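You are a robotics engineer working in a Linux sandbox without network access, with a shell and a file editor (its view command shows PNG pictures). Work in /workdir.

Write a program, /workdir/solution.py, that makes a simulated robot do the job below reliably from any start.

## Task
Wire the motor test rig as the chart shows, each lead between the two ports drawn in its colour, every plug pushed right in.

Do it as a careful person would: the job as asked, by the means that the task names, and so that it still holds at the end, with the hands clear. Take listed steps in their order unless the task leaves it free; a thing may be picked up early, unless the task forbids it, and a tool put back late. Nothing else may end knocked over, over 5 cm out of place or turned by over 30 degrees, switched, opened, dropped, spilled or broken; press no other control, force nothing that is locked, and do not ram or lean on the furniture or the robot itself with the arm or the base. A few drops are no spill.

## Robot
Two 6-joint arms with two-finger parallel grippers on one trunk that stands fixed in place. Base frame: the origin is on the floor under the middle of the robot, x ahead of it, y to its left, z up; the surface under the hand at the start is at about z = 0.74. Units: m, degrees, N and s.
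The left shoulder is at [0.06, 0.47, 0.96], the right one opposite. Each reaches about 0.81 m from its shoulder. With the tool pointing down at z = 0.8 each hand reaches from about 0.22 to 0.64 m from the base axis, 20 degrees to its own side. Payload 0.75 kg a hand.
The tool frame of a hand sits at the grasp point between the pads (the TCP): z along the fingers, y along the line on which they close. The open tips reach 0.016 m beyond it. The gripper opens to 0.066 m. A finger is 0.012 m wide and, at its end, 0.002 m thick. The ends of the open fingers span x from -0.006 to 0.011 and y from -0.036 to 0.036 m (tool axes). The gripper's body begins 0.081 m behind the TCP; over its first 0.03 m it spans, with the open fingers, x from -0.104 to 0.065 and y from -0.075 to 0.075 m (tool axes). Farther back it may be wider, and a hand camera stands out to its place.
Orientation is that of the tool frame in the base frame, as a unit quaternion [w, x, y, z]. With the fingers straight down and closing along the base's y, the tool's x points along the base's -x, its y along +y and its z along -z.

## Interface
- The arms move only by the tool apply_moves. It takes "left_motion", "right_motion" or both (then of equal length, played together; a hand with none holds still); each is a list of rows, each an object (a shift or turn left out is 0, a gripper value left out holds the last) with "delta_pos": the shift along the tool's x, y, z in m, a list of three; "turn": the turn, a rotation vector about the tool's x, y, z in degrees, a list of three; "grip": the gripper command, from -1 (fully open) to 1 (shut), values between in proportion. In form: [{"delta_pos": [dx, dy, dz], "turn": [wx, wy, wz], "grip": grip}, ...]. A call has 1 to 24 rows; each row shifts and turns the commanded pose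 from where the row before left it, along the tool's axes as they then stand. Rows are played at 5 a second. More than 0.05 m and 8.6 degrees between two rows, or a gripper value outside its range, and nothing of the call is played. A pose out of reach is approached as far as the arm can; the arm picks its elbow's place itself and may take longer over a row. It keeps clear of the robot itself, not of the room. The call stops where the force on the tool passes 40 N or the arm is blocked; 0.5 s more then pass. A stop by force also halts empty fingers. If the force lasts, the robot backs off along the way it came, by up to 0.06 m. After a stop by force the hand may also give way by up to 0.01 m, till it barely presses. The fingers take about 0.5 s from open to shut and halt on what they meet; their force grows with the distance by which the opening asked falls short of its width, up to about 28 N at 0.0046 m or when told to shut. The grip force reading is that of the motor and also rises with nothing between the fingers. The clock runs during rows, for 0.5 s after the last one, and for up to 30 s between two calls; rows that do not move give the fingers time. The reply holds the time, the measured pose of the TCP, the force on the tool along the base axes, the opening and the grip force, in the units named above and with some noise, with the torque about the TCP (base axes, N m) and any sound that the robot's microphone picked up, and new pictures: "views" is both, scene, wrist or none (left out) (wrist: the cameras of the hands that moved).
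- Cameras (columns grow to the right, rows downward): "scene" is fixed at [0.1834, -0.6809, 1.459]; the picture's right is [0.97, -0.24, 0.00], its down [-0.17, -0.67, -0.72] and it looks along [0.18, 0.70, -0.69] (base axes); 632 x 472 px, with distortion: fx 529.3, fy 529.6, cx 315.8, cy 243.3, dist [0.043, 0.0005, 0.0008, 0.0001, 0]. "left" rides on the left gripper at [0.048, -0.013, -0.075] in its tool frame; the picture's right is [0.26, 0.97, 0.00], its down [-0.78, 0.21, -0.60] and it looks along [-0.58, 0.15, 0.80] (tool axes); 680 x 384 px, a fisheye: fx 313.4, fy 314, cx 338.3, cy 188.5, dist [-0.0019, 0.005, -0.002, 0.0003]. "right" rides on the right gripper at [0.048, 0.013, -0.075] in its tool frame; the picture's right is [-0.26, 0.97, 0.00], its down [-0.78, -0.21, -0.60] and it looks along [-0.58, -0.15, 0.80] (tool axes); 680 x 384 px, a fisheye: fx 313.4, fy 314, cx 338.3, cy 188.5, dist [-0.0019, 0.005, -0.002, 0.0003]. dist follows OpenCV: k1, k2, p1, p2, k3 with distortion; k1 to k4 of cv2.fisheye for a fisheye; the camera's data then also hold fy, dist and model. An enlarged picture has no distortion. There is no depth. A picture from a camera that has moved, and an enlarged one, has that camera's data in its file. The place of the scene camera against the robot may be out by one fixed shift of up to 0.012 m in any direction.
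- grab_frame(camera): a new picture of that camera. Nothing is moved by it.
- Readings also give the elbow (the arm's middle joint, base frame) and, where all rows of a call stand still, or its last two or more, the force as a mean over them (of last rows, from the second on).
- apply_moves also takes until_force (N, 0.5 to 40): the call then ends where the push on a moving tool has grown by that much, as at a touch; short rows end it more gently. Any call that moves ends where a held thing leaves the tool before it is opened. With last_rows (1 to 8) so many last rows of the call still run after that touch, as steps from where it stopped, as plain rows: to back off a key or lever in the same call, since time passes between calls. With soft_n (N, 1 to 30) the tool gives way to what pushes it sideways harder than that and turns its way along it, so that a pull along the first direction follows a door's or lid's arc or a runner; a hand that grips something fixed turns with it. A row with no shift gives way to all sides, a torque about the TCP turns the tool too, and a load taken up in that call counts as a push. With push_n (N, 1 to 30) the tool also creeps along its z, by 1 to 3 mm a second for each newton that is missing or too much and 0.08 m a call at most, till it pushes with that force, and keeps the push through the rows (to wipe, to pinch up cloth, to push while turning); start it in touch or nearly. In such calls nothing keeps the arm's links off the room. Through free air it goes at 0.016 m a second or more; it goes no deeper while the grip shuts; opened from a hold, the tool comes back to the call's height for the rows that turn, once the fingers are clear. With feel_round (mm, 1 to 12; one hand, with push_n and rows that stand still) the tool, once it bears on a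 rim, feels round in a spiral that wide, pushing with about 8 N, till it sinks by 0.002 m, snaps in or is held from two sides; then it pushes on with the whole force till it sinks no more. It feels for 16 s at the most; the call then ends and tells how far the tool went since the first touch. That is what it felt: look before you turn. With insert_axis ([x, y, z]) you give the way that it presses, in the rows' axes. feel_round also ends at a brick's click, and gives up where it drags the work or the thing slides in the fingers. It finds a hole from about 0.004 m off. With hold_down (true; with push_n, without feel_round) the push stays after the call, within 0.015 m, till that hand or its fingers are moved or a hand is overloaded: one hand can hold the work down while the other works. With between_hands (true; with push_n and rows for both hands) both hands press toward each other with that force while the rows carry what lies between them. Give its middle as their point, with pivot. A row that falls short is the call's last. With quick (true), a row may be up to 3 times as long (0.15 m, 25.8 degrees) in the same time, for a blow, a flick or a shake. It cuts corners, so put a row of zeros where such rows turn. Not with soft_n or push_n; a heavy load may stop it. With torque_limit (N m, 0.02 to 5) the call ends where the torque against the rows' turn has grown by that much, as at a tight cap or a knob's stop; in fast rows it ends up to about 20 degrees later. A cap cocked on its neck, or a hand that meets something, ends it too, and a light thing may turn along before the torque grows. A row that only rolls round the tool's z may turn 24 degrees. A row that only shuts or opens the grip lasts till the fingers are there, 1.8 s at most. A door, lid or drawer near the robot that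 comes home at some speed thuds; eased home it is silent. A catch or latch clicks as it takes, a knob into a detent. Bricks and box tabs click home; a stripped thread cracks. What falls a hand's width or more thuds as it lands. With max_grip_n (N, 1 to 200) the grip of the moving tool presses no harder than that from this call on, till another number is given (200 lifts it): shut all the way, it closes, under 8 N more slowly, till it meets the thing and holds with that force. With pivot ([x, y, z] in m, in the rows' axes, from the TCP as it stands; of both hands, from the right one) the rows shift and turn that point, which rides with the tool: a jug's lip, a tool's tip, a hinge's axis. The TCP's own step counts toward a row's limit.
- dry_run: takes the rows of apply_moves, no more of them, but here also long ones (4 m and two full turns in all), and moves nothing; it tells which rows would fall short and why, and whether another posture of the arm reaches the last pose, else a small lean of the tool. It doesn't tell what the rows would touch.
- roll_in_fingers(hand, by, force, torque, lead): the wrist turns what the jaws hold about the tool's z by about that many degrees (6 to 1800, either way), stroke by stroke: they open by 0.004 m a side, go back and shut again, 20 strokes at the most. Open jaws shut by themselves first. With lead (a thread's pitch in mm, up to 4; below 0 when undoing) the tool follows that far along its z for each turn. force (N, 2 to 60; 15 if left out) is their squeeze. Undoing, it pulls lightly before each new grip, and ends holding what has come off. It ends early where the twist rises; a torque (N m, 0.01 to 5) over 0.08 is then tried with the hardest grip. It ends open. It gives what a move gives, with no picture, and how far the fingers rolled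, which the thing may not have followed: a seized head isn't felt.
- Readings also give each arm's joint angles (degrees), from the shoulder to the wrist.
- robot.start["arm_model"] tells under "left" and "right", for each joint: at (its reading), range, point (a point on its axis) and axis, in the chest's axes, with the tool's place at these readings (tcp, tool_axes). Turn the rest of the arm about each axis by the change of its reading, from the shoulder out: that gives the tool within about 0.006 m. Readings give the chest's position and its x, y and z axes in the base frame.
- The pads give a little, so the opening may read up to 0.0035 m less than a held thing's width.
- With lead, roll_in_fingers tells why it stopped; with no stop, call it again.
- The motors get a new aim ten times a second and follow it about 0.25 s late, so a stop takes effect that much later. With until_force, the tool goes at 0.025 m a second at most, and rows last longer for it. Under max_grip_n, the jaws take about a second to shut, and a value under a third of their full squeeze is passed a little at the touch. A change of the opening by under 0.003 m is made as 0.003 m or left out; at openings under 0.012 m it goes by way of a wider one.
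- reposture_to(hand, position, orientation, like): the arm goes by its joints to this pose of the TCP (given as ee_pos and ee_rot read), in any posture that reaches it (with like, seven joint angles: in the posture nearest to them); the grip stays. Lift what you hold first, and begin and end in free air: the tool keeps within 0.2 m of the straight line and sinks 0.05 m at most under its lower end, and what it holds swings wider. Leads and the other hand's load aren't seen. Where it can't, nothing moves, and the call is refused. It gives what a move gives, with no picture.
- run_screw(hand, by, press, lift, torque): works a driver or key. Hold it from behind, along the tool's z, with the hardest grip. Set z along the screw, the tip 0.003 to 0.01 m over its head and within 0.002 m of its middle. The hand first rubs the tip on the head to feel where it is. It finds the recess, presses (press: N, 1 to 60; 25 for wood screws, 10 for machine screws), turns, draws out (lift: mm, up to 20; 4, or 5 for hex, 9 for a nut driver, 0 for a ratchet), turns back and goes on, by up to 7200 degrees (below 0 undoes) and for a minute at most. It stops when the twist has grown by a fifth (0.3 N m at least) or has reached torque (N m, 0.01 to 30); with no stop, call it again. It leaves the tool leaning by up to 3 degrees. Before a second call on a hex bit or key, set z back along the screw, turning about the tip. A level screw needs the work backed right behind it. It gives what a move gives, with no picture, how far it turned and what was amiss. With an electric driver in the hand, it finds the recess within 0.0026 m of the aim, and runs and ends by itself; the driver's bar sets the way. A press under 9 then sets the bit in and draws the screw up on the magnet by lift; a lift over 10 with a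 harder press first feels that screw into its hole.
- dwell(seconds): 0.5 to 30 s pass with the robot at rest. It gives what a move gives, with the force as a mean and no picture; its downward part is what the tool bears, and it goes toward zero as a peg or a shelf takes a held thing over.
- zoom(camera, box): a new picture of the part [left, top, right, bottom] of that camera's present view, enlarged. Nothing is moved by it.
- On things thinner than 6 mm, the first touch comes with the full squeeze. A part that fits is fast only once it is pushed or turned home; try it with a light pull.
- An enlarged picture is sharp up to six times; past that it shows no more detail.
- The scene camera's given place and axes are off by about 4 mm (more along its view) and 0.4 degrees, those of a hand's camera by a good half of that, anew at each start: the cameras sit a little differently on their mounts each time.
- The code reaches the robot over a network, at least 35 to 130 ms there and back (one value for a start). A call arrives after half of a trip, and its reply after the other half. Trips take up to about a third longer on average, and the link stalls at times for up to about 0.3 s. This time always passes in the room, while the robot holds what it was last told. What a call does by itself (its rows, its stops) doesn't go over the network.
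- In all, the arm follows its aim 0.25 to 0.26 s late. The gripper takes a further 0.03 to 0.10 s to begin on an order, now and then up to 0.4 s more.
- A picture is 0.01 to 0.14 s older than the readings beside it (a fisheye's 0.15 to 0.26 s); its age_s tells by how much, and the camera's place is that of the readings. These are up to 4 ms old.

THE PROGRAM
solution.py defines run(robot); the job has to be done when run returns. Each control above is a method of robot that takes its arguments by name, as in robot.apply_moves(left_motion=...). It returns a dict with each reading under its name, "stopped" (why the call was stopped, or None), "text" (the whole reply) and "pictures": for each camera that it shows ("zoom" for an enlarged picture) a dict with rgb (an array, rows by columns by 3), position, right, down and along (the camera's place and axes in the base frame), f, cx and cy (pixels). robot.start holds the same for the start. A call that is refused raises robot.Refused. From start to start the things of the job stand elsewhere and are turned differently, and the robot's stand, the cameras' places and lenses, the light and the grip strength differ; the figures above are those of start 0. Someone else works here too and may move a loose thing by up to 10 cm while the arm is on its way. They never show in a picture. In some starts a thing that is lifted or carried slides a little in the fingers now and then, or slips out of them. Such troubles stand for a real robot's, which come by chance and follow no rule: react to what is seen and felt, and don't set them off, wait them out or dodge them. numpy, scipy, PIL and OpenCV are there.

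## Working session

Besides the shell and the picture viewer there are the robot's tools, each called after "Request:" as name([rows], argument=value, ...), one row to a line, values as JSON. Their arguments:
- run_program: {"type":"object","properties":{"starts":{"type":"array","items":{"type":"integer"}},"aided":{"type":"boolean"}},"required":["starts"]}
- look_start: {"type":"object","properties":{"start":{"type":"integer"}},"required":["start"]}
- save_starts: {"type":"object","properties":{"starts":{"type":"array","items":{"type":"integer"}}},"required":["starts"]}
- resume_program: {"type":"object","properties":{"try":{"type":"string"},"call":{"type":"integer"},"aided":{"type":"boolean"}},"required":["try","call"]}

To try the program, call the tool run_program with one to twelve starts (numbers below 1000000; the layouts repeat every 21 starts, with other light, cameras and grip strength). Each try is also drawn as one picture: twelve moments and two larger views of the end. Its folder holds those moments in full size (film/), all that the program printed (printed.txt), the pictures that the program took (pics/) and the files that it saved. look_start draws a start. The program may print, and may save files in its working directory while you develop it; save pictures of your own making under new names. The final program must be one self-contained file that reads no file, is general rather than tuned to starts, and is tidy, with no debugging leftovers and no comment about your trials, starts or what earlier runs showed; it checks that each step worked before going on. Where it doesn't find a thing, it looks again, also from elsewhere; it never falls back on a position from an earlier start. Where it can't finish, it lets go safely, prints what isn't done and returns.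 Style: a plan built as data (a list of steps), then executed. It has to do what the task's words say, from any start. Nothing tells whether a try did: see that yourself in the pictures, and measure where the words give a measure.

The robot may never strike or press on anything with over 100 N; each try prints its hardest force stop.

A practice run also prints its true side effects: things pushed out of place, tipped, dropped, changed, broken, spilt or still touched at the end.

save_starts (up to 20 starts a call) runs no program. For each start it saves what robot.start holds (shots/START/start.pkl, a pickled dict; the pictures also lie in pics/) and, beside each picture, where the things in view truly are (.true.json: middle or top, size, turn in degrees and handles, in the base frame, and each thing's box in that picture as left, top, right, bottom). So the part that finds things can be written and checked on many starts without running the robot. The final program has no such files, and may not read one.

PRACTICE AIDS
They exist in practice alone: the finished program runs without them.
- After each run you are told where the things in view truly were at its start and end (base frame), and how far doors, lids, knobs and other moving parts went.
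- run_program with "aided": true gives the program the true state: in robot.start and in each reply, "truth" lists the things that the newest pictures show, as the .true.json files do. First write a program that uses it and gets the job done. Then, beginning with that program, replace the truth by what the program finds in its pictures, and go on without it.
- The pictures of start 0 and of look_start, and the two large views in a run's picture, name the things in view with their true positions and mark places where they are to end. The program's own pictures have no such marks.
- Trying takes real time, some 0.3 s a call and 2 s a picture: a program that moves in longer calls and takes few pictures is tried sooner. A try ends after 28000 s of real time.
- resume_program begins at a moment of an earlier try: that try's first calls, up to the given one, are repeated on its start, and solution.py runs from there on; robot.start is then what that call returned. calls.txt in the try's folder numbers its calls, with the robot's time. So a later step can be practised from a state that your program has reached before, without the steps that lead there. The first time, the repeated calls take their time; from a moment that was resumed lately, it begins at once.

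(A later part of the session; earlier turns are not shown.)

View /workdir/runs/030_start140/film.png

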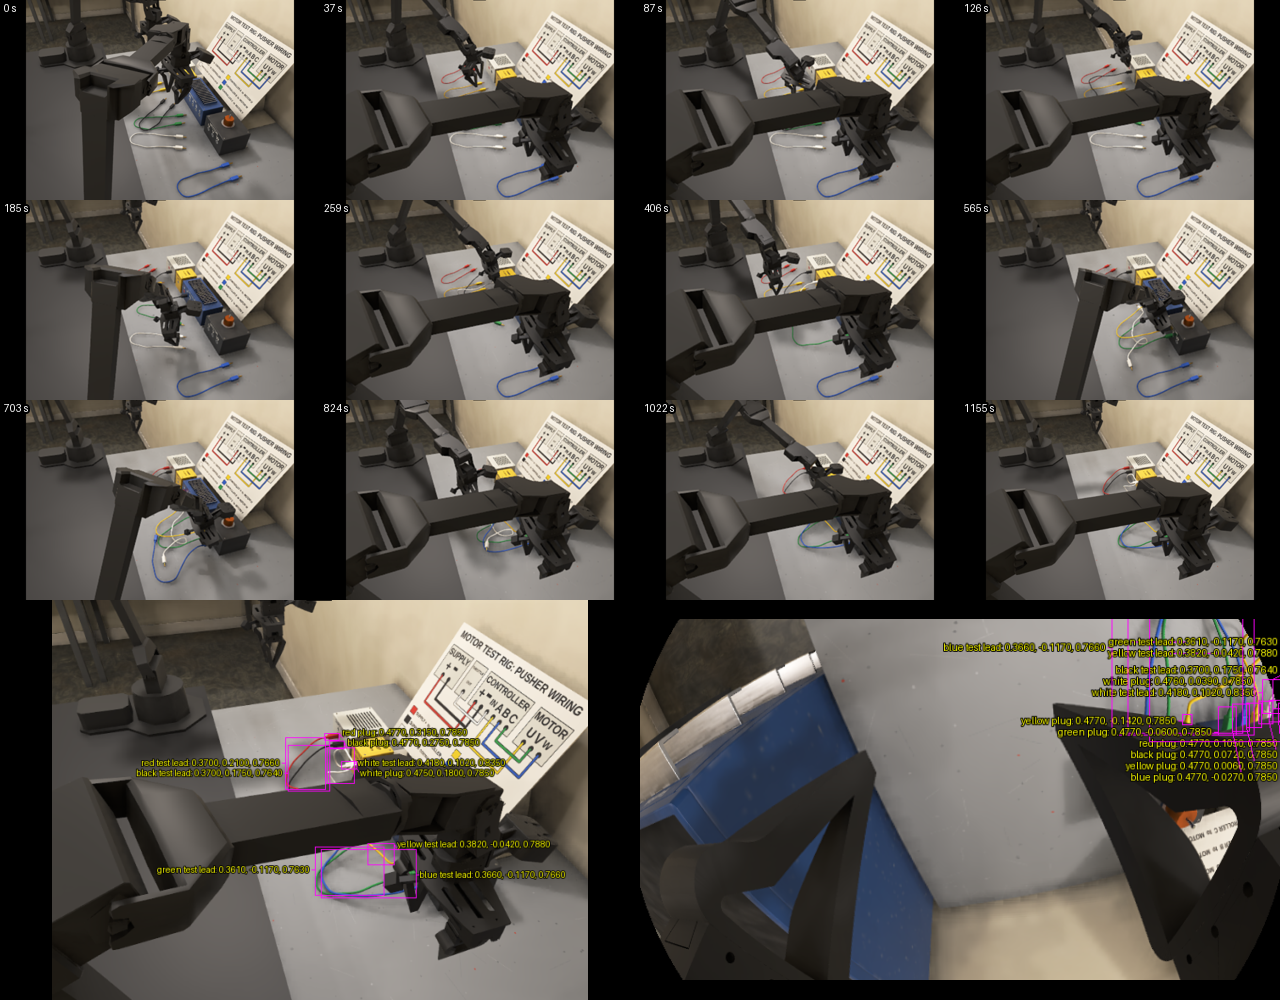

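```bash
cd /workdir && cp -r src src_030 && ls && wc -l src/*.py && cat src/e_job.py
```

```text
__pycache__
ba.py
ba2.py
build.sh
cal.pkl
cam.pkl
cmp0.pkl
cmp1.pkl
dev.py
dev_flip.py
dev_sleeve.py
dis.pkl
e1.py
e18.py
e19.py
e2.py
e20.py
e21.py
e22.py
e23.py
e24.py
e25.py
e3.py
e4.py
e5.py
ed.py
ends.py
exp.py
feat.pkl
feat2.pkl
fing.py
gapstat.py
gs.py
inj.py
kin.py
land.py
lib0.py
lib1.py
ls2.py
mkcal.py
mm.py
mont.py
o0.txt
o1
o1.txt
o2
off.py
pics
plot.py
pushstat.py
rec.py
rig0.py
runs
seg.py
shots
snapstat.py
solution.py
src
src_012
src_015
src_016
src_017
src_020
src_021
src_025
src_027
src_029
src_030
start0
summ.py
t.out
t.py
t1.py
t10.py
t11.py
t12.py
t2.py
t3.py
t4.py
t5.py
t6.py
t7.py
t8.py
t9.py
t_cmp.py
t_cmp2.py
t_cmp3.py
t_fix.py
t_hold.py
t_hold2.py
t_holdstat.py
t_insp.py
t_insp2.py
tcl.py
tcl2.py
tco.py
tco2.out
tco2.py
tov.py
truth.py
v
vis0.py
vis1.py
vis2.py
  179 src/a_base.py
  469 src/b_view.py
  314 src/c_arm.py
   36 src/d_chart.py
  837 src/e_job.py
   40 src/f_plan.py
 1875 total
# ---------------------------------------------------------------- the job

TRAVEL_HEIGHT = TABLE + 0.105
CARRY_HEIGHT = TABLE + 0.085
HOIST_HEIGHT = TABLE + 0.42  # a lead that is held here hangs clear of the table
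LANDING_REACH = 0.06  # how far beyond the robot's middle an arm can let down a hanging plug
PAD = np.array([0.003, 0.0, 0.0125])  # the spot of the pads that should lie on the plug's axis
WORK_OPENING = 0.022
EMPTY_OPENING = 0.002  # fingers that have shut further than this hold nothing
SLEEVE_OPENING = 0.006
FLAT_OPENINGS = (0.0085, 0.012)  # of fingers that are shut on a plug's sides
EDGEWISE_OPENINGS = (0.014, 0.0165)  # and across its diagonal
ENTERED = 0.0038  # depth from which a pin is surely in the hole and not on its rim
ASTRAY = 0.007  # a pin that a push takes this far sideways is not in the hole
FLUSH, CATCH = 0.0006, 0.0028  # gaps to the panel: up to which a plug is home, from which it has to snap in anew
# Forces in the order tried: until a plug snaps in, after that, and to get it out.
PUSHES, LAST_PUSHES, PULLS = (13, 16, 16, 19, 22, 25), (18, 22, 25), (-7, -10, -13, -16)
PUSH_WAY = X - 0.2 * Z  # aimed a little down, since a hand that pushes tends to climb
SURE, LIKELY, GLIMPSED = 0.7, 0.55, 0.35  # scores of a sighting
BEARABLE = 2.0  # cost up to which a plug goes to its port without being laid down on the way
ATTEMPTS = 24

# What the hands keep clear of, as boxes in the rig's frame: the rig's cases, the motor,
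# the chart, and whatever stands to the right of the table.
OBSTACLES = (((0, -0.265, 0), (0.3, 0.34, 0.092)), ((0.01, -0.11, 0), (0.3, 0.11, 0.107)),
             ((0.03, -0.222, 0), (0.08, -0.174, 0.16)), ((0.1, -0.265, 0), (0.4, 0.34, 0.5)),
             ((-1, -2, -1), (1, -0.59, 1)))

# Views of the ports: distance from the panels, to the arm's own side, over the table; yaw and pitch.
NEAR_VIEWS = ((0.16, 0.12, 0.16, -10, 26), (0.15, 0.2, 0.15, -20, 20), (0.11, 0.14, 0.11, -35, 20),
              (0.1, 0.08, 0.11, 20, 25))

# Ways to grip: where along the plug, height of the fingertips over its underside, opening
# on the way down. The later ones get past cords and plugs that lie beside or across it.
STYLES = ((-0.002, 0.0025, 0.024), (-0.007, 0.0025, 0.021), (0.003, 0.0025, 0.021),
          (-0.002, 0.005, 0.019), (-0.009, 0.005, 0.019), (0.006, 0.005, 0.019))
# For a plug in a port: by its body, and round its sleeve, so that the fingers bear on the body's rear.
BODY_STYLE, SLEEVE_STYLE = (-0.002, 0.0005, 0.024), (-0.023, -0.002, 0.022)


@dataclass
class Grip:
    cost: float
    arm: Arm = None
    pitch: float = 20.0
    roll: float = 0.0
    style: tuple = STYLES[0]

    def pose_on(self, plug):
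        """The tool's pose for taking the plug."""
        spot, clearance, opening = self.style
        dip = np.clip(-np.degrees(np.arcsin(plug[2, 0])), -15, 15)
        points, upright = hand_points(opening - 0.004), pose(axes=leaning(self.pitch - dip))
        lift = clearance - BODY_HALF_WIDTH - placed(upright, points)[:, 2].min()
        upright = shifted(upright, [-placed(upright, PAD)[0], 0, lift])
        tool = pose(placed(plug, X * spot), about(Z, heading_of(plug)) @ about(X, self.roll)) @ upright
        return shifted(tool, Z * max(0, TABLE + 0.001 - placed(tool, points)[:, 2].min()))


def hand_points(opening):
    """Points on the outside of the fingers and the gripper's body, in the tool frame."""
    finger = [(x, opening / 2 + thickness, z) for z, *xs, thickness in FINGER_SECTIONS for x in xs]
    body = [(x, y, -0.081) for x in np.linspace(-0.104, 0.065, 7) for y in (0.0, 0.04, 0.075)]
    points = np.array(finger + body)
    return np.r_[points, points * [1, -1, 1]]


def depth_in_fingers(points, opening):
    """How deep the deepest of these points (tool frame) lies in the fingers or between them."""
    x, y, z = points.T
    front, back, thickness = (np.interp(z, FINGER_SECTIONS[:, 0], column) for column in FINGER_SECTIONS.T[1:])
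    return np.min([x - front, back - x, opening / 2 + thickness - np.abs(y), FINGER_SECTIONS[-1, 0] - z], 0).max()


def usual_hold(pitch):
    """A plug's pose in the tool frame when it is gripped as intended."""
    return inverse(Grip(0, pitch=pitch).pose_on(lying(0, 0, 0))) @ lying(0, 0, 0)


def levelled(hold):
    """The hold with the plug turned about its pin so that its sides face the fingers."""
    return hold @ pose(axes=about(X, np.degrees(np.arctan2(hold[1, 2], hold[1, 1]))))


def lying(x, y, heading):
    return pose([x, y, TABLE + BODY_HALF_WIDTH], about(Z, heading))


def over(tool, height):
    return shifted(tool, Z * (height - tool[2, 3]))


class Job:
    def __init__(self, robot):
        self.robot = robot
        self.arms = Arm(robot, "left"), Arm(robot, "right")
        self.rig = Rig(self.arms)
        self.wiring = {}  # colour -> its two ports
        self.loose = {colour: [] for colour in COLOURS}  # poses of the plugs seen on the table
        self.last_place = {}  # colour -> where to begin a search
        self.seated = set()  # ports whose plug is right in
        self.doubtful = set()  # ports in which there may be a plug that is not right in
        self.snapped = set()  # ports whose plug has been heard to snap in
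        self.remedies = Counter()  # port -> how often its plug has been found not to be right in
        self.fresh_starts = Counter()  # colour -> how often its first plug has been pulled out again
        self.working = None
        self.hold = None  # pose of the plug in the working hand, in the tool frame
        self.taken_at = None  # the tool's pose when it took that plug, if that was off the table
        self.clutter = None  # round the place that was last looked at
        self.resting_map = None  # of a place where a held plug could be put back
        self.tried = []  # place and style of each grip so far on the present lead
        self.laid = []  # places at which its plugs have been laid so far
        self.undisturbed = set()  # ports that have been checked since a plug was last handled

    # ---- getting about

    def park(self, arm):
        self.travel(arm, pose([0.33, max(0.4 * arm.side, self.rig.state[1] - 0.49), TABLE + 0.24], leaning(0)))

    def stand_clear(self, arm):
        if arm.opening < FULL_OPENING - 0.004:
            self.release(arm)
        self.park(arm)

    def use(self, arm):
        """Make room for this arm by parking the other."""
        if self.working is not arm:
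            self.park(self.arms[arm is self.arms[0]])
            self.working = arm

    def travel(self, arm, target, height=TRAVEL_HEIGHT):
        """Go up, across in front of the rig, and down to the target."""
        start, rig = arm.tool, self.rig.frame
        ends = [over(tool, max(height, tool[2, 3])) for tool in (start, target)]
        if arm.adrift:
            arm.move(ends[0], step=0.012)
            arm.settle_command()
            start = ends[0]
        if distance(start, target) < 0.03 and np.linalg.norm(difference(target, start)[3:]) < 0.2:
            return arm.move(target)
        depths = [placed(inverse(rig), tool[:3, 3])[0] + 0.06 for tool in ends]
        across = ends
        if max(depths) > 0.05 and abs(start[1, 3] - target[1, 3]) > 0.06:
            across = [shifted(tool, -rig[:3, 0] * max(depth, 0)) for tool, depth in zip(ends, depths)]
        posture = arm.posture(target)
        if posture is not None and abs(posture[5] - arm.angles[5]) > 2:
            middle = (across[0][:3, 3] + across[1][:3, 3]) / 2
            across = [across[0], pose(middle, arm.true_pose((posture + arm.angles) / 2)[:3, :3]), across[1]]
        way = [start, ends[0], *across, ends[1], target]
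        arm.move(*[b for a, b in zip(way, way[1:]) if np.abs(difference(b, a)).max() > 0.002])

    def crowding(self, tool, opening):
        """How deep the hand would reach into an obstacle or a seated plug."""
        points = placed(inverse(self.rig.frame) @ tool, hand_points(opening))
        depths = [np.minimum(points - low, high - points).min(1).max() for low, high in OBSTACLES]
        if self.seated:
            plugs = [(-along, -PORT_ACROSS[port], PORT_HEIGHT - TABLE)
                     for port in self.seated for along in (0.006, 0.016, 0.026, 0.036)]
            depths.append(depth_in_fingers(placed(inverse(tool) @ self.rig.frame, plugs), opening) + BODY_HALF_WIDTH)
        return max(depths)

    def with_room(self, tool, margin):
        """The pose, moved up and back as far as the open hand needs to have that much room."""
        for _ in range(20):
            if self.crowding(tool, FULL_OPENING) > -margin:
                tool = shifted(tool, [-0.004, 0, 0.006])
        return tool

    def effort(self, arm, tool):
        """The cost of working at this pose: the arm's strain and the hand's nearness to the rig."""
        crowding = self.crowding(tool, WORK_OPENING)
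        return np.inf if crowding > 0 else arm.strain(tool) + max(0, crowding + 0.006) / 0.003

    # ---- looking

    def find_camera(self, arm):
        """Find where the hand's camera truly sits against the fingers."""
        self.use(arm)
        for y in (0.34, 0.26, 0.18, 0.3, 0.22, 0.12):
            self.travel(arm, pose([0.34, y * arm.side, TABLE + 0.12], leaning(-10)))
            shift = camera_offset(arm.look(placed(arm.tool, [0, 0, 0.005]), 0.052))
            if shift is not None:
                arm.mount = shifted(arm.given_mount, shift)
                return
        raise Setback(f"the {arm.name} camera does not show its fingers clearly")

    def calibrate(self, arm):
        """Learn the rig's place and the arm's errors from one view of all ports and some near ones."""
        before = self.rig.state.copy(), self.rig.covariance.copy()
        for y, yaw in ((0.06, 0), (0.16, -15), (0.04, 15), (0.25, 0), (0.1, -5)):
            self.travel(arm, pose([0.33, y * arm.side, TABLE + 0.18], about(Z, yaw * arm.side) @ leaning(32)))
            if len(self.rig.observe(arm, arm.look())) >= 5:
                counts = []
                for back, aside, height, turn, pitch in NEAR_VIEWS:
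                    place = [self.rig.state[0] - back, aside * arm.side, TABLE + height]
                    self.travel(arm, pose(place, about(Z, turn * arm.side) @ leaning(pitch)))
                    counts.append(len(self.rig.observe(arm, arm.look())))
                if sorted(counts)[1] >= 3:
                    return
            self.rig.adopt(arm, np.r_[before[0], np.zeros(6)])
            self.rig.covariance = before[1]
        raise Setback(f"the {arm.name} camera does not find the ports")

    def read_chart(self):
        """Point a hand at the chart and note which ports each colour joins."""
        arm = self.working
        middle = placed(self.rig.frame @ CHART, [0, 0, 0])
        for y, height, pitch in ((0.08, 0.22, 79), (0.14, 0.27, 68), (0.03, 0.18, 84), (0.2, 0.2, 72)):
            place = np.array([0.34, y * arm.side, TABLE + height])
            yaw = np.degrees(np.arctan2(middle[1] - place[1], middle[0] - place[0] + 0.07))
            self.travel(arm, pose(place, about(Z, yaw) @ leaning(pitch)))
            self.wiring = wiring_on_chart(arm.look(middle, 0.22), self.rig.frame @ CHART)
            if self.wiring:
                return
        raise Setback("the chart cannot be read")

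    def empty_ports(self):
        return sorted(set(range(len(PORTS))) - self.seated - self.doubtful)

    def free_spots(self, view, spots):
        """Those spots whose line of sight meets neither the rig nor a seated plug."""
        to_rig, free = inverse(self.rig.frame), []
        eye = placed(to_rig, view.eye)
        for spot in spots:
            place = placed(to_rig, spot)
            crossing = eye + (place - eye) * np.clip(-eye[0] / (place - eye)[0], 0, 1)
            if place[0] > -0.004 and any(-0.268 < y < 0.343 for y in (place[1], crossing[1])):
                continue
            plugs = [placed(self.rig.port(i), -X * BODY_HALF_LENGTH) - view.eye for i in self.seated]
            if all(np.linalg.norm(np.cross(plug, unit(spot - view.eye))) > 0.014 for plug in plugs):
                free.append(spot)
        return free

    def look_down(self, point, arms=None):
        """A view of the table round a point, or None if no hand gets there."""
        options = []
        for arm, pitch, yaw in itertools.product(arms or self.arms, (5, -5, 15, 25), (0, 25)):
            axes = pose(axes=about(Z, -yaw * arm.side) @ leaning(pitch))
            ahead = arm.mount[:3, 3] + 0.225 * unit(np.array([-0.42, -0.13 * np.sign(arm.mount[1, 3]), 1]))
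            tool = shifted(axes, [point[0], point[1], TABLE] - placed(axes, ahead))
            tool = over(tool, max(tool[2, 3], TRAVEL_HEIGHT))
            cost = arm.strain(tool) + abs(pitch - 5) / 30 + yaw / 40 + 0.3 * (arm is not self.working)
            options.append((cost + 6 * ramp(self.crowding(tool, FULL_OPENING), -0.02, -0.002), arm, tool))
        cost, arm, tool = min(options, key=lambda option: option[0])
        if cost > 5:
            return None
        self.use(arm)
        self.travel(arm, tool)
        if arm.opening < FULL_OPENING - 0.004:
            arm.grip(FULL_OPENING)
        view = arm.look(np.array([point[0] + 0.01, point[1], TABLE]), 0.115)
        self.rig.observe(arm, view, self.empty_ports())
        return view

    def note_plugs(self, point, colours, least=SURE):
        """Look at the table round a point and note the plugs of these colours there."""
        view = self.look_down(point)
        if view and len(colours) == 1:
            self.clutter = self.resting_map = Clutter(view, point)
        for colour in colours if view else ():
            found = find_plugs(view, colour, self.free_spots(view, plug_spots(view, colour, point, 0.17)))
            found = [plug.pose for plug in found if plug.score > least]
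            self.loose[colour] = found + [
                old for old in self.loose[colour]
                if not view.shows(placed(old, [X * 0.035, -X * 0.035]), 0.05).all()
< truncated lines 378-670 >
...ce):
            return (self.effort(grip.arm, grip.pose_on(place)) / 2 + 9 * ramp(distance(place, anchor), 0.28, 0.36)
                    + 2 * min(self.effort(taker, Grip(0).pose_on(lying(*place[:2, 3], heading))), 5))

        self.map_table(grip.arm, y)
        place = self.clear_place((heading, heading / 2), cost_of, but=colour)
        self.pick(grip, colour, plug)
        self.lay_down(grip.arm, colour, place)

    # ---- plugging in

    def tip_in_port(self, arm, colour, port):
        return placed(inverse(self.rig.port(port)) @ arm.tool @ self.hold, pin_tip(colour))

    def check_hold(self, arm, colour, port):
        """The turn about the pin with which to go in, provided the plug sits well enough for that."""
        cost, roll = self.best_roll(arm, port, self.hold)
        along, height = placed(inverse(levelled(self.hold)), PAD)[::2]
        if cost > 4 * BEARABLE or height > 0.005 or not -0.0115 < along < 0.008:
            raise Setback(f"the {colour} plug sits badly in the fingers")
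        return roll

    def look_at_pin(self, arm, colour, port):
        """Measure the held plug and the port's ring in one picture; returns whether the ring showed."""
        view = arm.look(placed(arm.tool @ self.hold, 0.008 * X), 0.036)
        if self.measure_hold(colour, view) <= GLIMPSED:
            raise Snag(f"the {colour} plug is not seen in the fingers")
        return bool(self.rig.observe(arm, view, [port], plug_solids(view.eye, view.tool @ self.hold, colour, 0.003)))

    def line_up(self, arm, colour, port, roll):
        """Bring the pin's tip to just before the middle of the port, by sight."""
        ring_seen = False
        for gap in (0.014, 0.006) + (0.003,) * 5:
            arm.move(self.seat_pose(port, self.hold, roll, pin_size(colour)[0] + gap), step=0.006)
            ring_seen |= self.look_at_pin(arm, colour, port)
            self.check_hold(arm, colour, port)
            miss = np.linalg.norm(self.tip_in_port(arm, colour, port)[1:])
            if gap < 0.01 and ring_seen and miss < 0.0016 - 0.15 * gap:
                return

    def enter(self, arm, colour, port, roll):
        """Put the pin's tip into the port, feeling round if it meets the rim; returns whether it is in."""
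        axes, tip, length = self.rig.frame[:3, :3], placed(self.hold, pin_tip(colour)), pin_size(colour)[0]
        self.doubtful.add(port)
        self.snapped.discard(port)
        arm.push([self.seat_pose(port, self.hold, roll, length - 0.008)], tip, 3 * axes[:, 0])
        for radius, force in ((0.002, 6), (0.003, 9), (0.005, 9)):
            if self.tip_in_port(arm, colour, port)[0] < ENTERED:
                middle = self.seat_pose(port, self.hold, roll, length - 0.003)
                circle = [shifted(middle, axes @ about(X, 45 * i) @ Y * radius) for i in range(11)]
                arm.push(circle + [middle], tip, force * axes[:, 0])
        return self.tip_in_port(arm, colour, port)[0] >= ENTERED

    def rock(self, arm, colour, port, roll, force):
        """Change the push along the pin (below 0, a pull), rocking the plug a little so that it does not bind."""
        pivot = self.rig.port(port) @ pose(0.005 * X)
        seat = inverse(pivot) @ self.seat_pose(port, self.hold, roll, 0.002)
        turns = [about(about(X, 45 * i) @ Y, 1.7) for i in range(11)] + [np.eye(3)]
        arm.heard = ""
        try:
            arm.push([pivot @ pose(axes=turn) @ seat for turn in turns], placed(self.hold, pin_tip(colour)),
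                     force * self.rig.frame[:3, :3] @ PUSH_WAY)
        finally:
            if "snap" in arm.heard:
                self.snapped.add(port)

    def ease_off(self, arm, colour):
        arm.push([arm.tool], placed(self.hold, pin_tip(colour)), 0 * X)

    def push_home(self, arm, colour, port, roll):
        """Push until the plug snaps in, then on to its stop, and let go; it is checked by sight afterwards."""
        force = 0
        for firmer in PUSHES:
            if port not in self.snapped:
                force = firmer
                self.rock(arm, colour, port, roll, force)
            if port not in self.snapped and np.linalg.norm(self.tip_in_port(arm, colour, port)[1:]) > ASTRAY:
                self.ease_off(arm, colour)
                self.draw_back(arm, colour, port)
                raise Setback(f"the {colour} plug has missed the hole")
        for firmer in LAST_PUSHES if port in self.snapped else ():
            self.rock(arm, colour, port, roll, max(force, firmer))
            if self.tip_in_port(arm, colour, port)[0] > pin_size(colour)[0] - 0.0002:
                break
        self.ease_off(arm, colour)
        self.release(arm)

    def push_again(self, grip, colour, port, plug):
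        self.grasp(grip, colour, plug)
        self.push_home(grip.arm, colour, port, grip.roll)

    def push_from_behind(self, grip, colour, port, plug):
        """Push on the rear of the plug's body, which needs no friction of the pads."""
        self.hold = self.straddle(replace(grip, style=SLEEVE_STYLE), colour, plug) @ pose(-0.002 * X)
        grip.arm.grip(SLEEVE_OPENING)
        self.push_home(grip.arm, colour, port, grip.roll)

    def plug_in_again(self, grip, colour, port, plug):
        self.unplug(grip, colour, port, plug)
        self.plug_in(grip.arm, colour, port)

    def unplug(self, grip, colour, port, plug):
        self.grasp(grip, colour, plug)
        for force in PULLS:
            self.rock(grip.arm, colour, port, grip.roll, force)
            if self.tip_in_port(grip.arm, colour, port)[0] < pin_size(colour)[0] - 0.003:
                break
        self.ease_off(grip.arm, colour)
        self.draw_back(grip.arm, colour, port)

    def plug_in(self, arm, colour, port):
        roll = self.check_hold(arm, colour, port)
        self.travel(arm, self.seat_pose(port, self.hold, roll, pin_size(colour)[0] + 0.022), CARRY_HEIGHT)
        for _ in range(2):
            self.line_up(arm, colour, port, roll)
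            if self.enter(arm, colour, port, roll):
                return self.push_home(arm, colour, port, roll)
            self.draw_back(arm, colour, port)
        raise Setback(f"the {colour} plug does not go in")

    def draw_back(self, arm, colour, port):
        """Draw the held plug straight back, clear of the port."""
        depth = self.tip_in_port(arm, colour, port)[0]
        arm.move(shifted(arm.tool, -self.rig.frame[:3, 0] * (depth + 0.016)), step=0.004, free=False)
        self.doubtful.discard(port)

    def fit_plugged(self, view, colour, port):
        """Fit a plug that is in the port, wholly or in part; the port's height tells how far away it is."""
        home, spread = self.rig.port(port) @ pose(-X * BODY_HALF_LENGTH), (0.003, 0.0015, 0.0007, 0.2, 0.02, 0.02)
        best = max((fit_plug(view, colour, home @ pose(-X * gap, about(X, roll)), spread)
                    for gap in (0, 0.005, 0.01) for roll in (0, 22, -22, 45)), key=lambda fit: fit.score)
        sight = best.pose[:3, 3] - view.eye
        return Sighting(shifted(best.pose, sight * (home[2, 3] - best.pose[2, 3]) / sight[2]), best.score)

    def inspect(self, colour, port):
        """Look at the port from above: the grip for the plug in it and the plug's pose, or None."""
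        grip, found = self.server(port), None
        if grip.arm is not self.working:
            cost, roll = self.best_roll(self.working, port, usual_hold(20))
            grip = Grip(cost, self.working, roll=roll) if cost < grip.cost + 0.5 else grip
        self.use(grip.arm)
        for back in (0.0, 0.02):
            home = self.rig.port(port) @ pose(-X * BODY_HALF_LENGTH)
            tool = shifted(grip.pose_on(home), 0.04 * Z - (0.012 + back) * X)
            if distance(tool, grip.arm.tool) > 0.018 or grip.arm.adrift or back:
                self.travel(grip.arm, tool, CARRY_HEIGHT)
            view = grip.arm.look(home[:3, 3], 0.05)
            solids = plug_solids(view.eye, self.fit_plugged(view, colour, port).pose, colour, 0.003)
            rings = self.rig.observe(grip.arm, view, self.empty_ports() + [port], solids)
            plug = self.fit_plugged(view, colour, port)
            if plug.score > 0.45:
                found = replace(grip, style=BODY_STYLE), plug.pose
                if rings:
                    break
        return found

    def make_sure(self, colour, port):
        """A plug is right in if it was heard to snap and is seen to be flush; any other is put right."""
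        found = self.inspect(colour, port)
        if not found:
            return self.doubtful.discard(port)
        grip, plug = found
        gap = -placed(inverse(self.rig.port(port)), plug[:3, 3])[0] - BODY_HALF_LENGTH
        if gap > CATCH:
            self.snapped.discard(port)
        if port in self.snapped and gap < FLUSH * min(1 + self.remedies[port] / 2, 2.5):
            self.doubtful.discard(port)
            self.seated.add(port)
            return self.undisturbed.add(port)
        remedy = (self.push_again, self.push_from_behind, self.plug_in_again)[self.remedies[port] % 3]
        self.remedies[port] += 1
        remedy(grip, colour, port, plug)

    def start_afresh(self, colour, port, open_port):
        """The free plug cannot be had: pull the other one out and lay the whole lead out again."""
        self.seated.remove(port)
        self.doubtful.add(port)
        self.fresh_starts[colour] += 1
        landing = self.landing_for(self.server(port).arm, colour, port, open_port)
        found = self.inspect(colour, port)
        if found:
            grip, plug = found
            self.unplug(grip, colour, port, plug)
            self.lay_out_and_plug_in(grip.arm, colour, port, landing)

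    def lay_out_and_plug_in(self, arm, colour, port, landing):
        self.laid.append(landing)
        self.hoist(arm, colour, landing, np.sign(self.rig.port(port)[1, 3] - landing[1, 3]))
        self.plug_in(arm, colour, port)

    def recover(self, colour, setbacks):
        """After these setbacks in a row, put down what the working hand holds, and lift the hand."""
        arm = self.working
        if self.hold is not None and arm.opening < EMPTY_OPENING:
            self.hold, self.loose[colour], self.last_place[colour] = None, [], arm.tool[:2, 3]
        if self.hold is not None and len(setbacks) < 4:
            port = min(self.wiring[colour], key=lambda port: distance(self.rig.port(port), arm.tool))
            depth, across, up = self.tip_in_port(arm, colour, port)
            if depth > -0.012 and np.hypot(across, up) < 0.02:
                if depth > 0.006 or len(setbacks) > 1:
                    return self.release(arm)
                self.draw_back(arm, colour, port)
            self.put_down(arm, colour, setbacks)
        elif arm.opening < FULL_OPENING - 0.004:
            self.release(arm)

    def put_down(self, arm, colour, setbacks):
        """Lay the held plug at a clear place; if it is caught, where it was taken or else right under the hand."""
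        snags = sum(isinstance(setback, Snag) for setback in setbacks)
        plug = arm.tool @ self.hold
        if len(setbacks) > 2 or snags > 1:
            self.lay_down(arm, colour, lying(min(plug[0, 3], self.rig.state[0] - 0.07), plug[1, 3], heading_of(plug)))
        elif (snags or len(setbacks) > 1) and self.taken_at is not None:
            self.set_down(arm, colour, shifted(self.taken_at, 0.002 * Z))
        else:
            hold, headings = inverse(levelled(self.hold)), np.linspace(0, heading_of(plug), 4)
            self.lay_down(arm, colour, self.clear_place(headings, lambda place: self.effort(arm, place @ hold)))

    def first_end(self, colour):
        """Take a plug of a loose lead into one of its ports, or the lead one stage towards them."""
        ports = self.wiring[colour]
        self.search(colour)
        plugs = sorted(self.loose[colour], key=lambda plug: -plug[1, 3])
        if not plugs:
            raise Setback(f"no loose {colour} plug is seen")
        options = []
        for plug, port in itertools.product(plugs, ports + (None,)):
            grip = self.best_grip(plug, port)
            if grip.cost < (BEARABLE if port is not None else np.inf):
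                left_one = plug is plugs[0] if len(plugs) > 1 else None
                suited = left_one == (port == ports[0] if port is not None else grip.arm.side == 1)
                cost = grip.cost + self.best_style(grip, plug)[0] + 0.5 * (not suited)
                cost += 3 + 0.3 * len(self.tried) if port is None else self.cramping(grip.arm, port, sum(ports) - port)
                options.append((cost, grip, plug, port))
        if not options:
            self.loose[colour] = []
            raise Setback(f"the {colour} plugs lie where they cannot be gripped")
        _, grip, plug, port = min(options, key=lambda option: option[0])
        if port is None:
            return self.pass_across(grip, colour, plug, min(map(self.server, ports), key=lambda each: each.cost).arm)
        landing = self.landing_for(grip.arm, colour, port, sum(ports) - port)
        self.pick(grip, colour, plug)
        self.lay_out_and_plug_in(grip.arm, colour, port, landing)

    def second_end(self, colour, port):
        """Take the free plug of a half-wired lead into the port, or one stage towards it."""
        self.search(colour, 0.2)
        for plug in self.loose[colour]:
            direct, other = self.best_grip(plug, port), self.best_grip(plug)
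            if direct.cost < BEARABLE and self.best_style(direct, plug)[0] < 2:
                self.pick(direct, colour, plug)
                return self.plug_in(direct.arm, colour, port)
            if other.cost < 2 * BEARABLE and self.best_style(other, plug)[0] < 2:
                return self.move_over(other, colour, plug, port)
        self.start_afresh(colour, sum(self.wiring[colour]) - port, port)

    def wire(self, colour):
        """See to it that both plugs of the lead are right in their ports."""
        ports, setbacks = set(self.wiring[colour]), []
        self.doubtful |= ports & self.seated - self.undisturbed
        self.seated -= self.doubtful
        self.tried, self.laid = [], []
        for attempt in range(ATTEMPTS + 4):
            try:
                if setbacks:
                    self.recover(colour, setbacks)
                    setbacks = []
                if ports <= self.seated or attempt >= ATTEMPTS:
                    break
                if ports & self.doubtful:
                    self.make_sure(colour, min(ports & self.doubtful))
                elif ports & self.seated:
                    self.second_end(colour, min(ports - self.seated))
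                else:
                    self.first_end(colour)
            except (Setback, self.robot.Refused) as setback:
                print(f"{colour} lead: {setback}")
                setbacks.append(setback)
        if not ports <= self.seated:
            raise Setback(f"the {colour} lead is not wired")
```

```bash
cd /workdir && sed -n 268,565p src/e_job.py
```

```text
    def survey(self):
        for y in np.arange(0.46, -0.4, -0.12):
            self.note_plugs([self.rig.state[0] - 0.11, y], COLOURS)

    def search(self, colour, radius=np.inf):
        """Look over the table, outwards from where the lead last was, until a loose plug shows."""
        face, middle = self.rig.state[:2]
        start = self.last_place.get(colour, np.array([face - 0.1, middle]))[:2]
        if self.loose[colour]:
            start = np.mean([plug[:2, 3] for plug in self.loose[colour]], 0)
        points = [(face - back, middle + y) for back in (0.07, 0.19) for y in np.arange(-0.48, 0.55, 0.125)]
        points += [(face + 0.05, middle + y) for y in (0.42, -0.35)]
        points = sorted((point for point in points if np.linalg.norm(point - start) < radius),
                        key=lambda point: np.linalg.norm(point - start))
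        for least, count in ((SURE, 2), (LIKELY, len(points))):
            for point in [(np.clip(start[0], 0.3, face - 0.07), start[1])] + points[:count]:
                self.note_plugs(point, [colour], least)
                if self.loose[colour]:
                    return

    def look_closely(self, arm, colour, plug):
        """Find again, from close by, the plug that was last seen at that pose: its pose now, or None."""
        view = arm.look(plug[:3, 3], 0.07)
        self.rig.observe(arm, view, self.empty_ports())
        self.clutter = Clutter(view, plug[:3, 3])
        spots = self.free_spots(view, plug_spots(view, colour, plug[:3, 3], 0.09))
        found = find_plugs(view, colour, spots, [Sighting(plug, 0.7)])
        likely = [each.pose for each in found if each.score > LIKELY]
        return min(likely, key=lambda each: distance(each, plug), default=None)

    def look_at_hold(self, arm):
        return arm.look(placed(arm.tool @ self.hold, 0.005 * X), 0.036)

    def measure_hold(self, colour, view):
        """Fit the held plug to the picture, also as if slid or tipped up in the fingers; returns the score."""
        roll, spread = 0, (0.0015, 0.0005, 0.0015, 0.02, 0.06, 0.02)
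        if view.opening > EDGEWISE_OPENINGS[0]:
            roll, spread = 45, (0.0015, 0.001, 0.001, 0.12, 0.04, 0.04)

        def fitted(along, up, tilt):
            slid = pose([along, 0, up], about(Y, tilt) @ about(X, roll))
            return fit_plug(view, colour, view.tool @ levelled(self.hold) @ slid, spread)

        best = fitted(0, 0, 0)
        for enough, least, tilts in ((0.6, 0, (-10, 0, 10)), (0.73, SURE, range(-12, -45, -8))):
            slides = itertools.product((-0.004, 0, 0.004), (-0.003, 0, 0.003), tilts) if best.score < enough else ()
            for other in itertools.starmap(fitted, slides):
                if other.score > max(best.score, least) + 0.05:
                    best = other
        if best.score > GLIMPSED:
            self.hold = inverse(view.tool) @ best.pose
        return best.score

    # ---- taking and laying down

    def seat_pose(self, port, hold, roll, gap=0.0):
        """The tool's pose with the held plug in line with the port, short of home by the gap."""
        return self.rig.port(port) @ pose(-X * (BODY_HALF_LENGTH + gap), about(X, roll)) @ inverse(levelled(hold))

    def best_roll(self, arm, port, hold):
        """(cost, degrees) of the least awkward turn about the pin for going into the port."""
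        return min((self.effort(arm, self.seat_pose(port, hold, roll)) + (roll / 20) ** 2, roll)
                   for roll in np.arange(0, 25, 6) * -arm.side)

    def server(self, port):
        """The best grip for a plug that is in the port."""
        options = [(self.best_roll(arm, port, usual_hold(20)), arm) for arm in self.arms]
        return min((Grip(cost, arm, roll=roll) for (cost, roll), arm in options), key=lambda grip: grip.cost)

    def best_grip(self, plug, port=None):
        """The best way to take the plug; if a port is given, so that it can go straight in there."""
        options = [Grip(np.inf)]
        least = 0 if port is None else self.server(port).cost
        for arm, pitch in itertools.product(self.arms, (15, 20, 25, 30) + ((-10, 0, 10) if port is None else ())):
            cost = ((pitch - 20) / 15) ** 2 + (0 if port is None else self.best_roll(arm, port, usual_hold(pitch))[0])
            for roll in (0, -8, 8) if cost < np.inf else ():
                grip = Grip(cost - least + abs(roll) / 8, arm, pitch, roll)
                grip.cost += self.effort(arm, grip.pose_on(plug))
                options.append(grip)
        return min(options, key=lambda grip: grip.cost)

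    def tried_at(self, plug):
        return [style for place, style in self.tried if distance(place, plug) < 0.008]

    def best_style(self, grip, plug):
        """(drawback, style) of the style of grip that is least hindered and has not been tried there."""
        def drawback(style):
            spot, clearance, opening = style
            covered = self.clutter.share(plug, (spot - 0.007, spot + 0.007), (0.0095, opening / 2 + 0.004))
            crowded = self.crowding(replace(grip, style=style).pose_on(plug), opening) + 0.003
            repeats = sum(0.3 + (style == other) for other in self.tried_at(plug))
            return (covered * (6 if clearance < 0.004 else 3) + 0.15 * STYLES.index(style) + repeats
                    + max(crowded, 0) / 0.002)

        return min((drawback(style), style) for style in STYLES)

    def forget(self, colour, plug):
        self.loose[colour] = [other for other in self.loose[colour] if distance(other, plug) > 0.011]

    def approach(self, grip, colour, plug):
        """Bring the hand over the plug, following it if it has moved; returns its pose as seen from there."""
        self.use(grip.arm)
        for _ in range(3):
            self.forget(colour, plug)
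            self.last_place[colour] = plug[:3, 3]
            above = shifted(grip.pose_on(plug), 0.05 * Z - 0.01 * plug[:3, 0])
            self.travel(grip.arm, self.with_room(above, 0.006))
            expected, plug = plug, self.look_closely(grip.arm, colour, plug)
            if plug is None:
                self.tried.append((expected, None))
                raise Setback(f"the {colour} plug is not where it was seen")
            self.forget(colour, plug)
            if distance(plug, expected) < 0.012 and plug[:3, 0] @ expected[:3, 0] > 0.97:
                grip.style = self.best_style(grip, plug)[1]
                self.tried.append((plug, grip.style))
                return plug
            if self.effort(grip.arm, grip.pose_on(plug)) > BEARABLE:
                break
        self.loose[colour].append(plug)
        self.tried.append((plug, None))
        raise Setback(f"the {colour} plug has moved")

    def straddle(self, grip, colour, plug):
        """Come down on the plug from just above it; returns the pose it will have in the fingers as they close."""
        arm, tool = grip.arm, grip.pose_on(plug)
        self.undisturbed.clear()
        self.taken_at = None
        arm.move(shifted(tool, 0.028 * Z), step=0.012, opening=grip.style[2])
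        arm.move(shifted(tool, 0.011 * Z), step=0.008)
        view, spread = arm.look(plug[:3, 3], 0.036), (0.003, 0.003, 0.002, 0.1, 0.05, 0.06)
        between = fit_plug(view, colour, plug, spread, (0.004, 0.003, 0.002, 0.001, 0.0007))
        if between.score < 0.4:
            raise Setback(f"the {colour} plug is not between the fingers")
        if overlaid_share(view, colour, between.pose) > 0.1 and len(self.tried_at(plug)) < len(STYLES):
            self.tried += [(plug, style) for style in STYLES]
            raise Setback(f"a cord lies over the {colour} plug")
        tool = grip.pose_on(between.pose)
        for _ in range(2):
            arm.move(tool, step=0.005, free=False)
            if distance(tool, arm.tool) < 0.0018:
                break
        hold = inverse(arm.tool) @ between.pose
        return pose(hold[:3, 3] * [1, 0, 1], rotation(Y * np.arctan2(hold[2, 0], -hold[0, 0])) @ leaning(0))

    def grasp(self, grip, colour, plug):
        """Shut the fingers on the plug's body, and on nothing else."""
        arm, hold = grip.arm, self.straddle(grip, colour, plug)
        arm.grip(0)
        if not any(low < arm.opening < high for low, high in (FLAT_OPENINGS, EDGEWISE_OPENINGS)):
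            raise Setback(f"the fingers closed to {arm.opening * 1000:.1f} mm on the {colour} plug")
        self.hold = hold
        if arm.opening > EDGEWISE_OPENINGS[0] and self.measure_hold(colour, self.look_at_hold(arm)) < 0.65:
            self.hold = None
            raise Setback(f"a cord may be pinched with the {colour} plug")

    def pick(self, grip, colour, plug):
        """Take the plug off the table, drawing it out backwards if a cord may lie over its pin."""
        arm, plug = grip.arm, self.approach(grip, colour, plug)
        self.grasp(grip, colour, plug)
        self.taken_at, arm.heard = arm.tool, ""
        way = [shifted(arm.tool, 0.004 * Z)]
        if self.clutter.share(plug, (0.004, 0.042), (0.0095, 0.016)) > 0.07:
            drawn = shifted(way[0], -0.04 * unit(plug[:3, 0] * [1, 1, 0]))
            way += [drawn] if self.effort(arm, drawn) < 2 else []
        arm.move(*way, over(way[-1], TABLE + 0.055), step=0.01)
        if arm.opening < EMPTY_OPENING:
            raise Setback(f"the {colour} plug has slipped out of the fingers")
        if "pop" in arm.heard:
            raise Snag(f"another lead came out of its port as the {colour} plug was lifted")
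        if self.measure_hold(colour, self.look_at_hold(arm)) < LIKELY:
            raise Snag(f"the {colour} plug is not seen clearly in the fingers")

    def release(self, arm):
        """Open the fingers and lift the hand clear."""
        self.hold = None
        clear = shifted(arm.tool, 0.022 * (Z - arm.tool[:3, 2]))
        arm.move(clear, step=0.011, opening=max(WORK_OPENING, arm.opening + 0.004))
        clear = self.with_room(clear, 0.003)
        if distance(clear, arm.tool) > 0.006:
            arm.move(clear)
        arm.grip(FULL_OPENING)

    def lay_down(self, arm, colour, place):
        """Lay the held plug on the table at that pose."""
        self.laid.append(place)
        tool = place @ inverse(levelled(self.hold))
        low = placed(tool, hand_points(WORK_OPENING))[:, 2].min()
        self.set_down(arm, colour, shifted(tool, Z * max(0, TABLE + 0.002 - low)))

    def set_down(self, arm, colour, tool):
        """Let go of the held plug with the tool at that pose, which is reached from above."""
        plug = tool @ self.hold
        self.travel(arm, shifted(tool, 0.02 * Z), CARRY_HEIGHT)
        arm.move(tool, step=0.006, free=False)
        self.release(arm)
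        self.loose[colour].append(plug)

    def clear_place(self, headings, cost_of, but=None):
        """The best place for a plug on the resting map, heeding all leads but one; `cost_of` rates it for the arms."""
        clutter = self.resting_map
        places = [lying(*(clutter.middle + spot[:2]), heading) for spot in grid(X, Y, 0.05, 0.1, 0.0125)
                  for heading in headings]
        costs = [12 * clutter.round_plug(place, but) + 4 * np.linalg.norm(place[:2, 3] - clutter.middle)
                 + abs(heading_of(place)) / 90 + 4 * ramp(place[0, 3] - self.rig.state[0], -0.13, -0.05)
                 + sum(ramp(distance(place, earlier), 0.06, 0.02) for earlier in self.laid) for place in places]
        best_cost, best = np.inf, None
        for i in np.argsort(costs):
            if costs[i] < best_cost:
                cost = costs[i] + cost_of(places[i])
                if cost < best_cost:
                    best_cost, best = cost, places[i]
        if best is None:
            raise Setback("there is no place to lay the plug down")
        return best

    def map_table(self, arm, y):
        """Make a new resting map, well in front of the rig."""
        middle = np.array([max(self.rig.state[0] - 0.18, 0.325), y])
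        view = self.look_down(middle, [arm]) or self.look_down(middle)
        if not view:
            raise Setback("no hand gets a view of the table there")
        self.resting_map = Clutter(view, middle)

    def near_edge(self, place):
        """From 0 to 1, how near a place is to the front edge of the table."""
        return ramp(place[0, 3] - self.rig.state[0], -0.175, -0.235)

    def cramping(self, arm, port, other_port):
        """The cost of beginning a lead at this port if the arm can hardly lay its free end towards the other."""
        here, there = (arm.side * self.rig.port(each)[1, 3] for each in (port, other_port))
        return 4 * ramp(here + LANDING_REACH, 0.1, 0.04) * (there < here)

    def landing_for(self, arm, colour, port, taker_port):
        """A clear place for the free plug of a lead whose other plug this arm takes to the port.

        It is on the side of the taker's port, and changes sides each time the lead is laid out afresh.
        """
        here, there = (self.rig.port(each)[1, 3] for each in (port, taker_port))
        side, taker = np.sign(there - here) * (-1) ** self.fresh_starts[colour], self.server(taker_port).arm
        middle = self.rig.state[1]
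        self.map_table(arm, arm.side * max(arm.side * np.clip(here + 0.15 * side, middle - 0.38, middle + 0.38), 0))

        def cost_of(place):
            apart = side * (place[1, 3] - here)
            return (min(self.effort(taker, Grip(0).pose_on(place)), 3) + 6 * self.near_edge(place)
                    + 3 * ramp(apart, 0.1, 0) + 9 * ramp(apart, 0.21, 0.3)
                    + 9 * ramp(abs(place[1, 3] - middle), 0.4, 0.44)
                    + 9 * ramp(-arm.side * place[1, 3], LANDING_REACH, LANDING_REACH + 0.04))

        return self.clear_place([65 * side], cost_of, but=colour)

    def hanging(self, arm, place, height):
        """A pose of long reach from which the held lead, which leaves its plug backwards, hangs over the place."""
        outwards = max(arm.side * place[1], -LANDING_REACH) - 0.03
        farthest = min(0.41 - 0.04 * ramp(outwards, -0.05, -0.09), self.rig.state[0] - 0.09)
        axes = about(Z, -35 * arm.side) @ leaning(33 + 34 * ramp(outwards, 0.1, -0.08))
        return pose([np.clip(place[0] + 0.03, 0.33, farthest), arm.side * outwards, height], axes)

    def hoist(self, arm, colour, landing, towards):
        """Lift the held lead clear of all others and lay it on top of them, from the landing towards a side."""
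        start, end = arm.tool[:2, 3], landing[:2, 3]
        self.loose[colour], self.last_place[colour] = [], start
        self.travel(arm, self.hanging(arm, start, TABLE + 0.24), TABLE + 0.14)
        arm.move(self.hanging(arm, start, HOIST_HEIGHT), self.hanging(arm, end, HOIST_HEIGHT), step=0.022)
        self.last_place[colour] = end
        arm.move(self.hanging(arm, end, TABLE + 0.34), self.hanging(arm, end + [0, 0.08 * towards], TABLE + 0.22),
                 step=0.018)

    def pass_across(self, grip, colour, plug, taker):
        """Lay the lead out afresh, with this plug at a clear place where the taker can grip it."""
        arm = grip.arm
        self.map_table(arm, 0.15 * arm.side * (taker is arm))

        def cost_of(place):
            swung = lying(*place[:2, 3], -60 * arm.side)  # as its cord may turn it
            return (self.effort(arm, grip.pose_on(place)) / 2 + self.effort(taker, Grip(0).pose_on(place))
                    + min(self.effort(taker, Grip(0).pose_on(swung)), 2.5) / 2 + 2 * self.near_edge(place))

        place = self.clear_place([0], cost_of, but=colour)
        self.pick(grip, colour, plug)
        self.hoist(arm, colour, shifted(place, [0.03, 0.1 * arm.side, 0]), -arm.side)
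        self.lay_down(arm, colour, place)
        self.loose[colour], self.last_place[colour] = [], place[:2, 3]

    def move_over(self, grip, colour, plug, port):
        """Move the free plug of a half-wired lead to a clear place from which it can go to the port."""
        taker, anchor = self.server(port).arm, self.rig.port(sum(self.wiring[colour]) - port)
        y = 0.0 if taker is not grip.arm else taker.side * max(taker.side * self.rig.port(port)[1, 3], 0.05)
        heading = np.clip(heading_of(plug), -75, 75)  # to which its cord will swing it back

        def cost_of(place):
            return (self.effort(grip.arm, grip.pose_on(place)) / 2 + 9 * ramp(distance(place, anchor), 0.28, 0.36)
                    + 2 * min(self.effort(taker, Grip(0).pose_on(lying(*place[:2, 3], heading))), 5))

        self.map_table(grip.arm, y)
        place = self.clear_place((heading, heading / 2), cost_of, but=colour)
        self.pick(grip, colour, plug)
        self.lay_down(grip.arm, colour, place)
```

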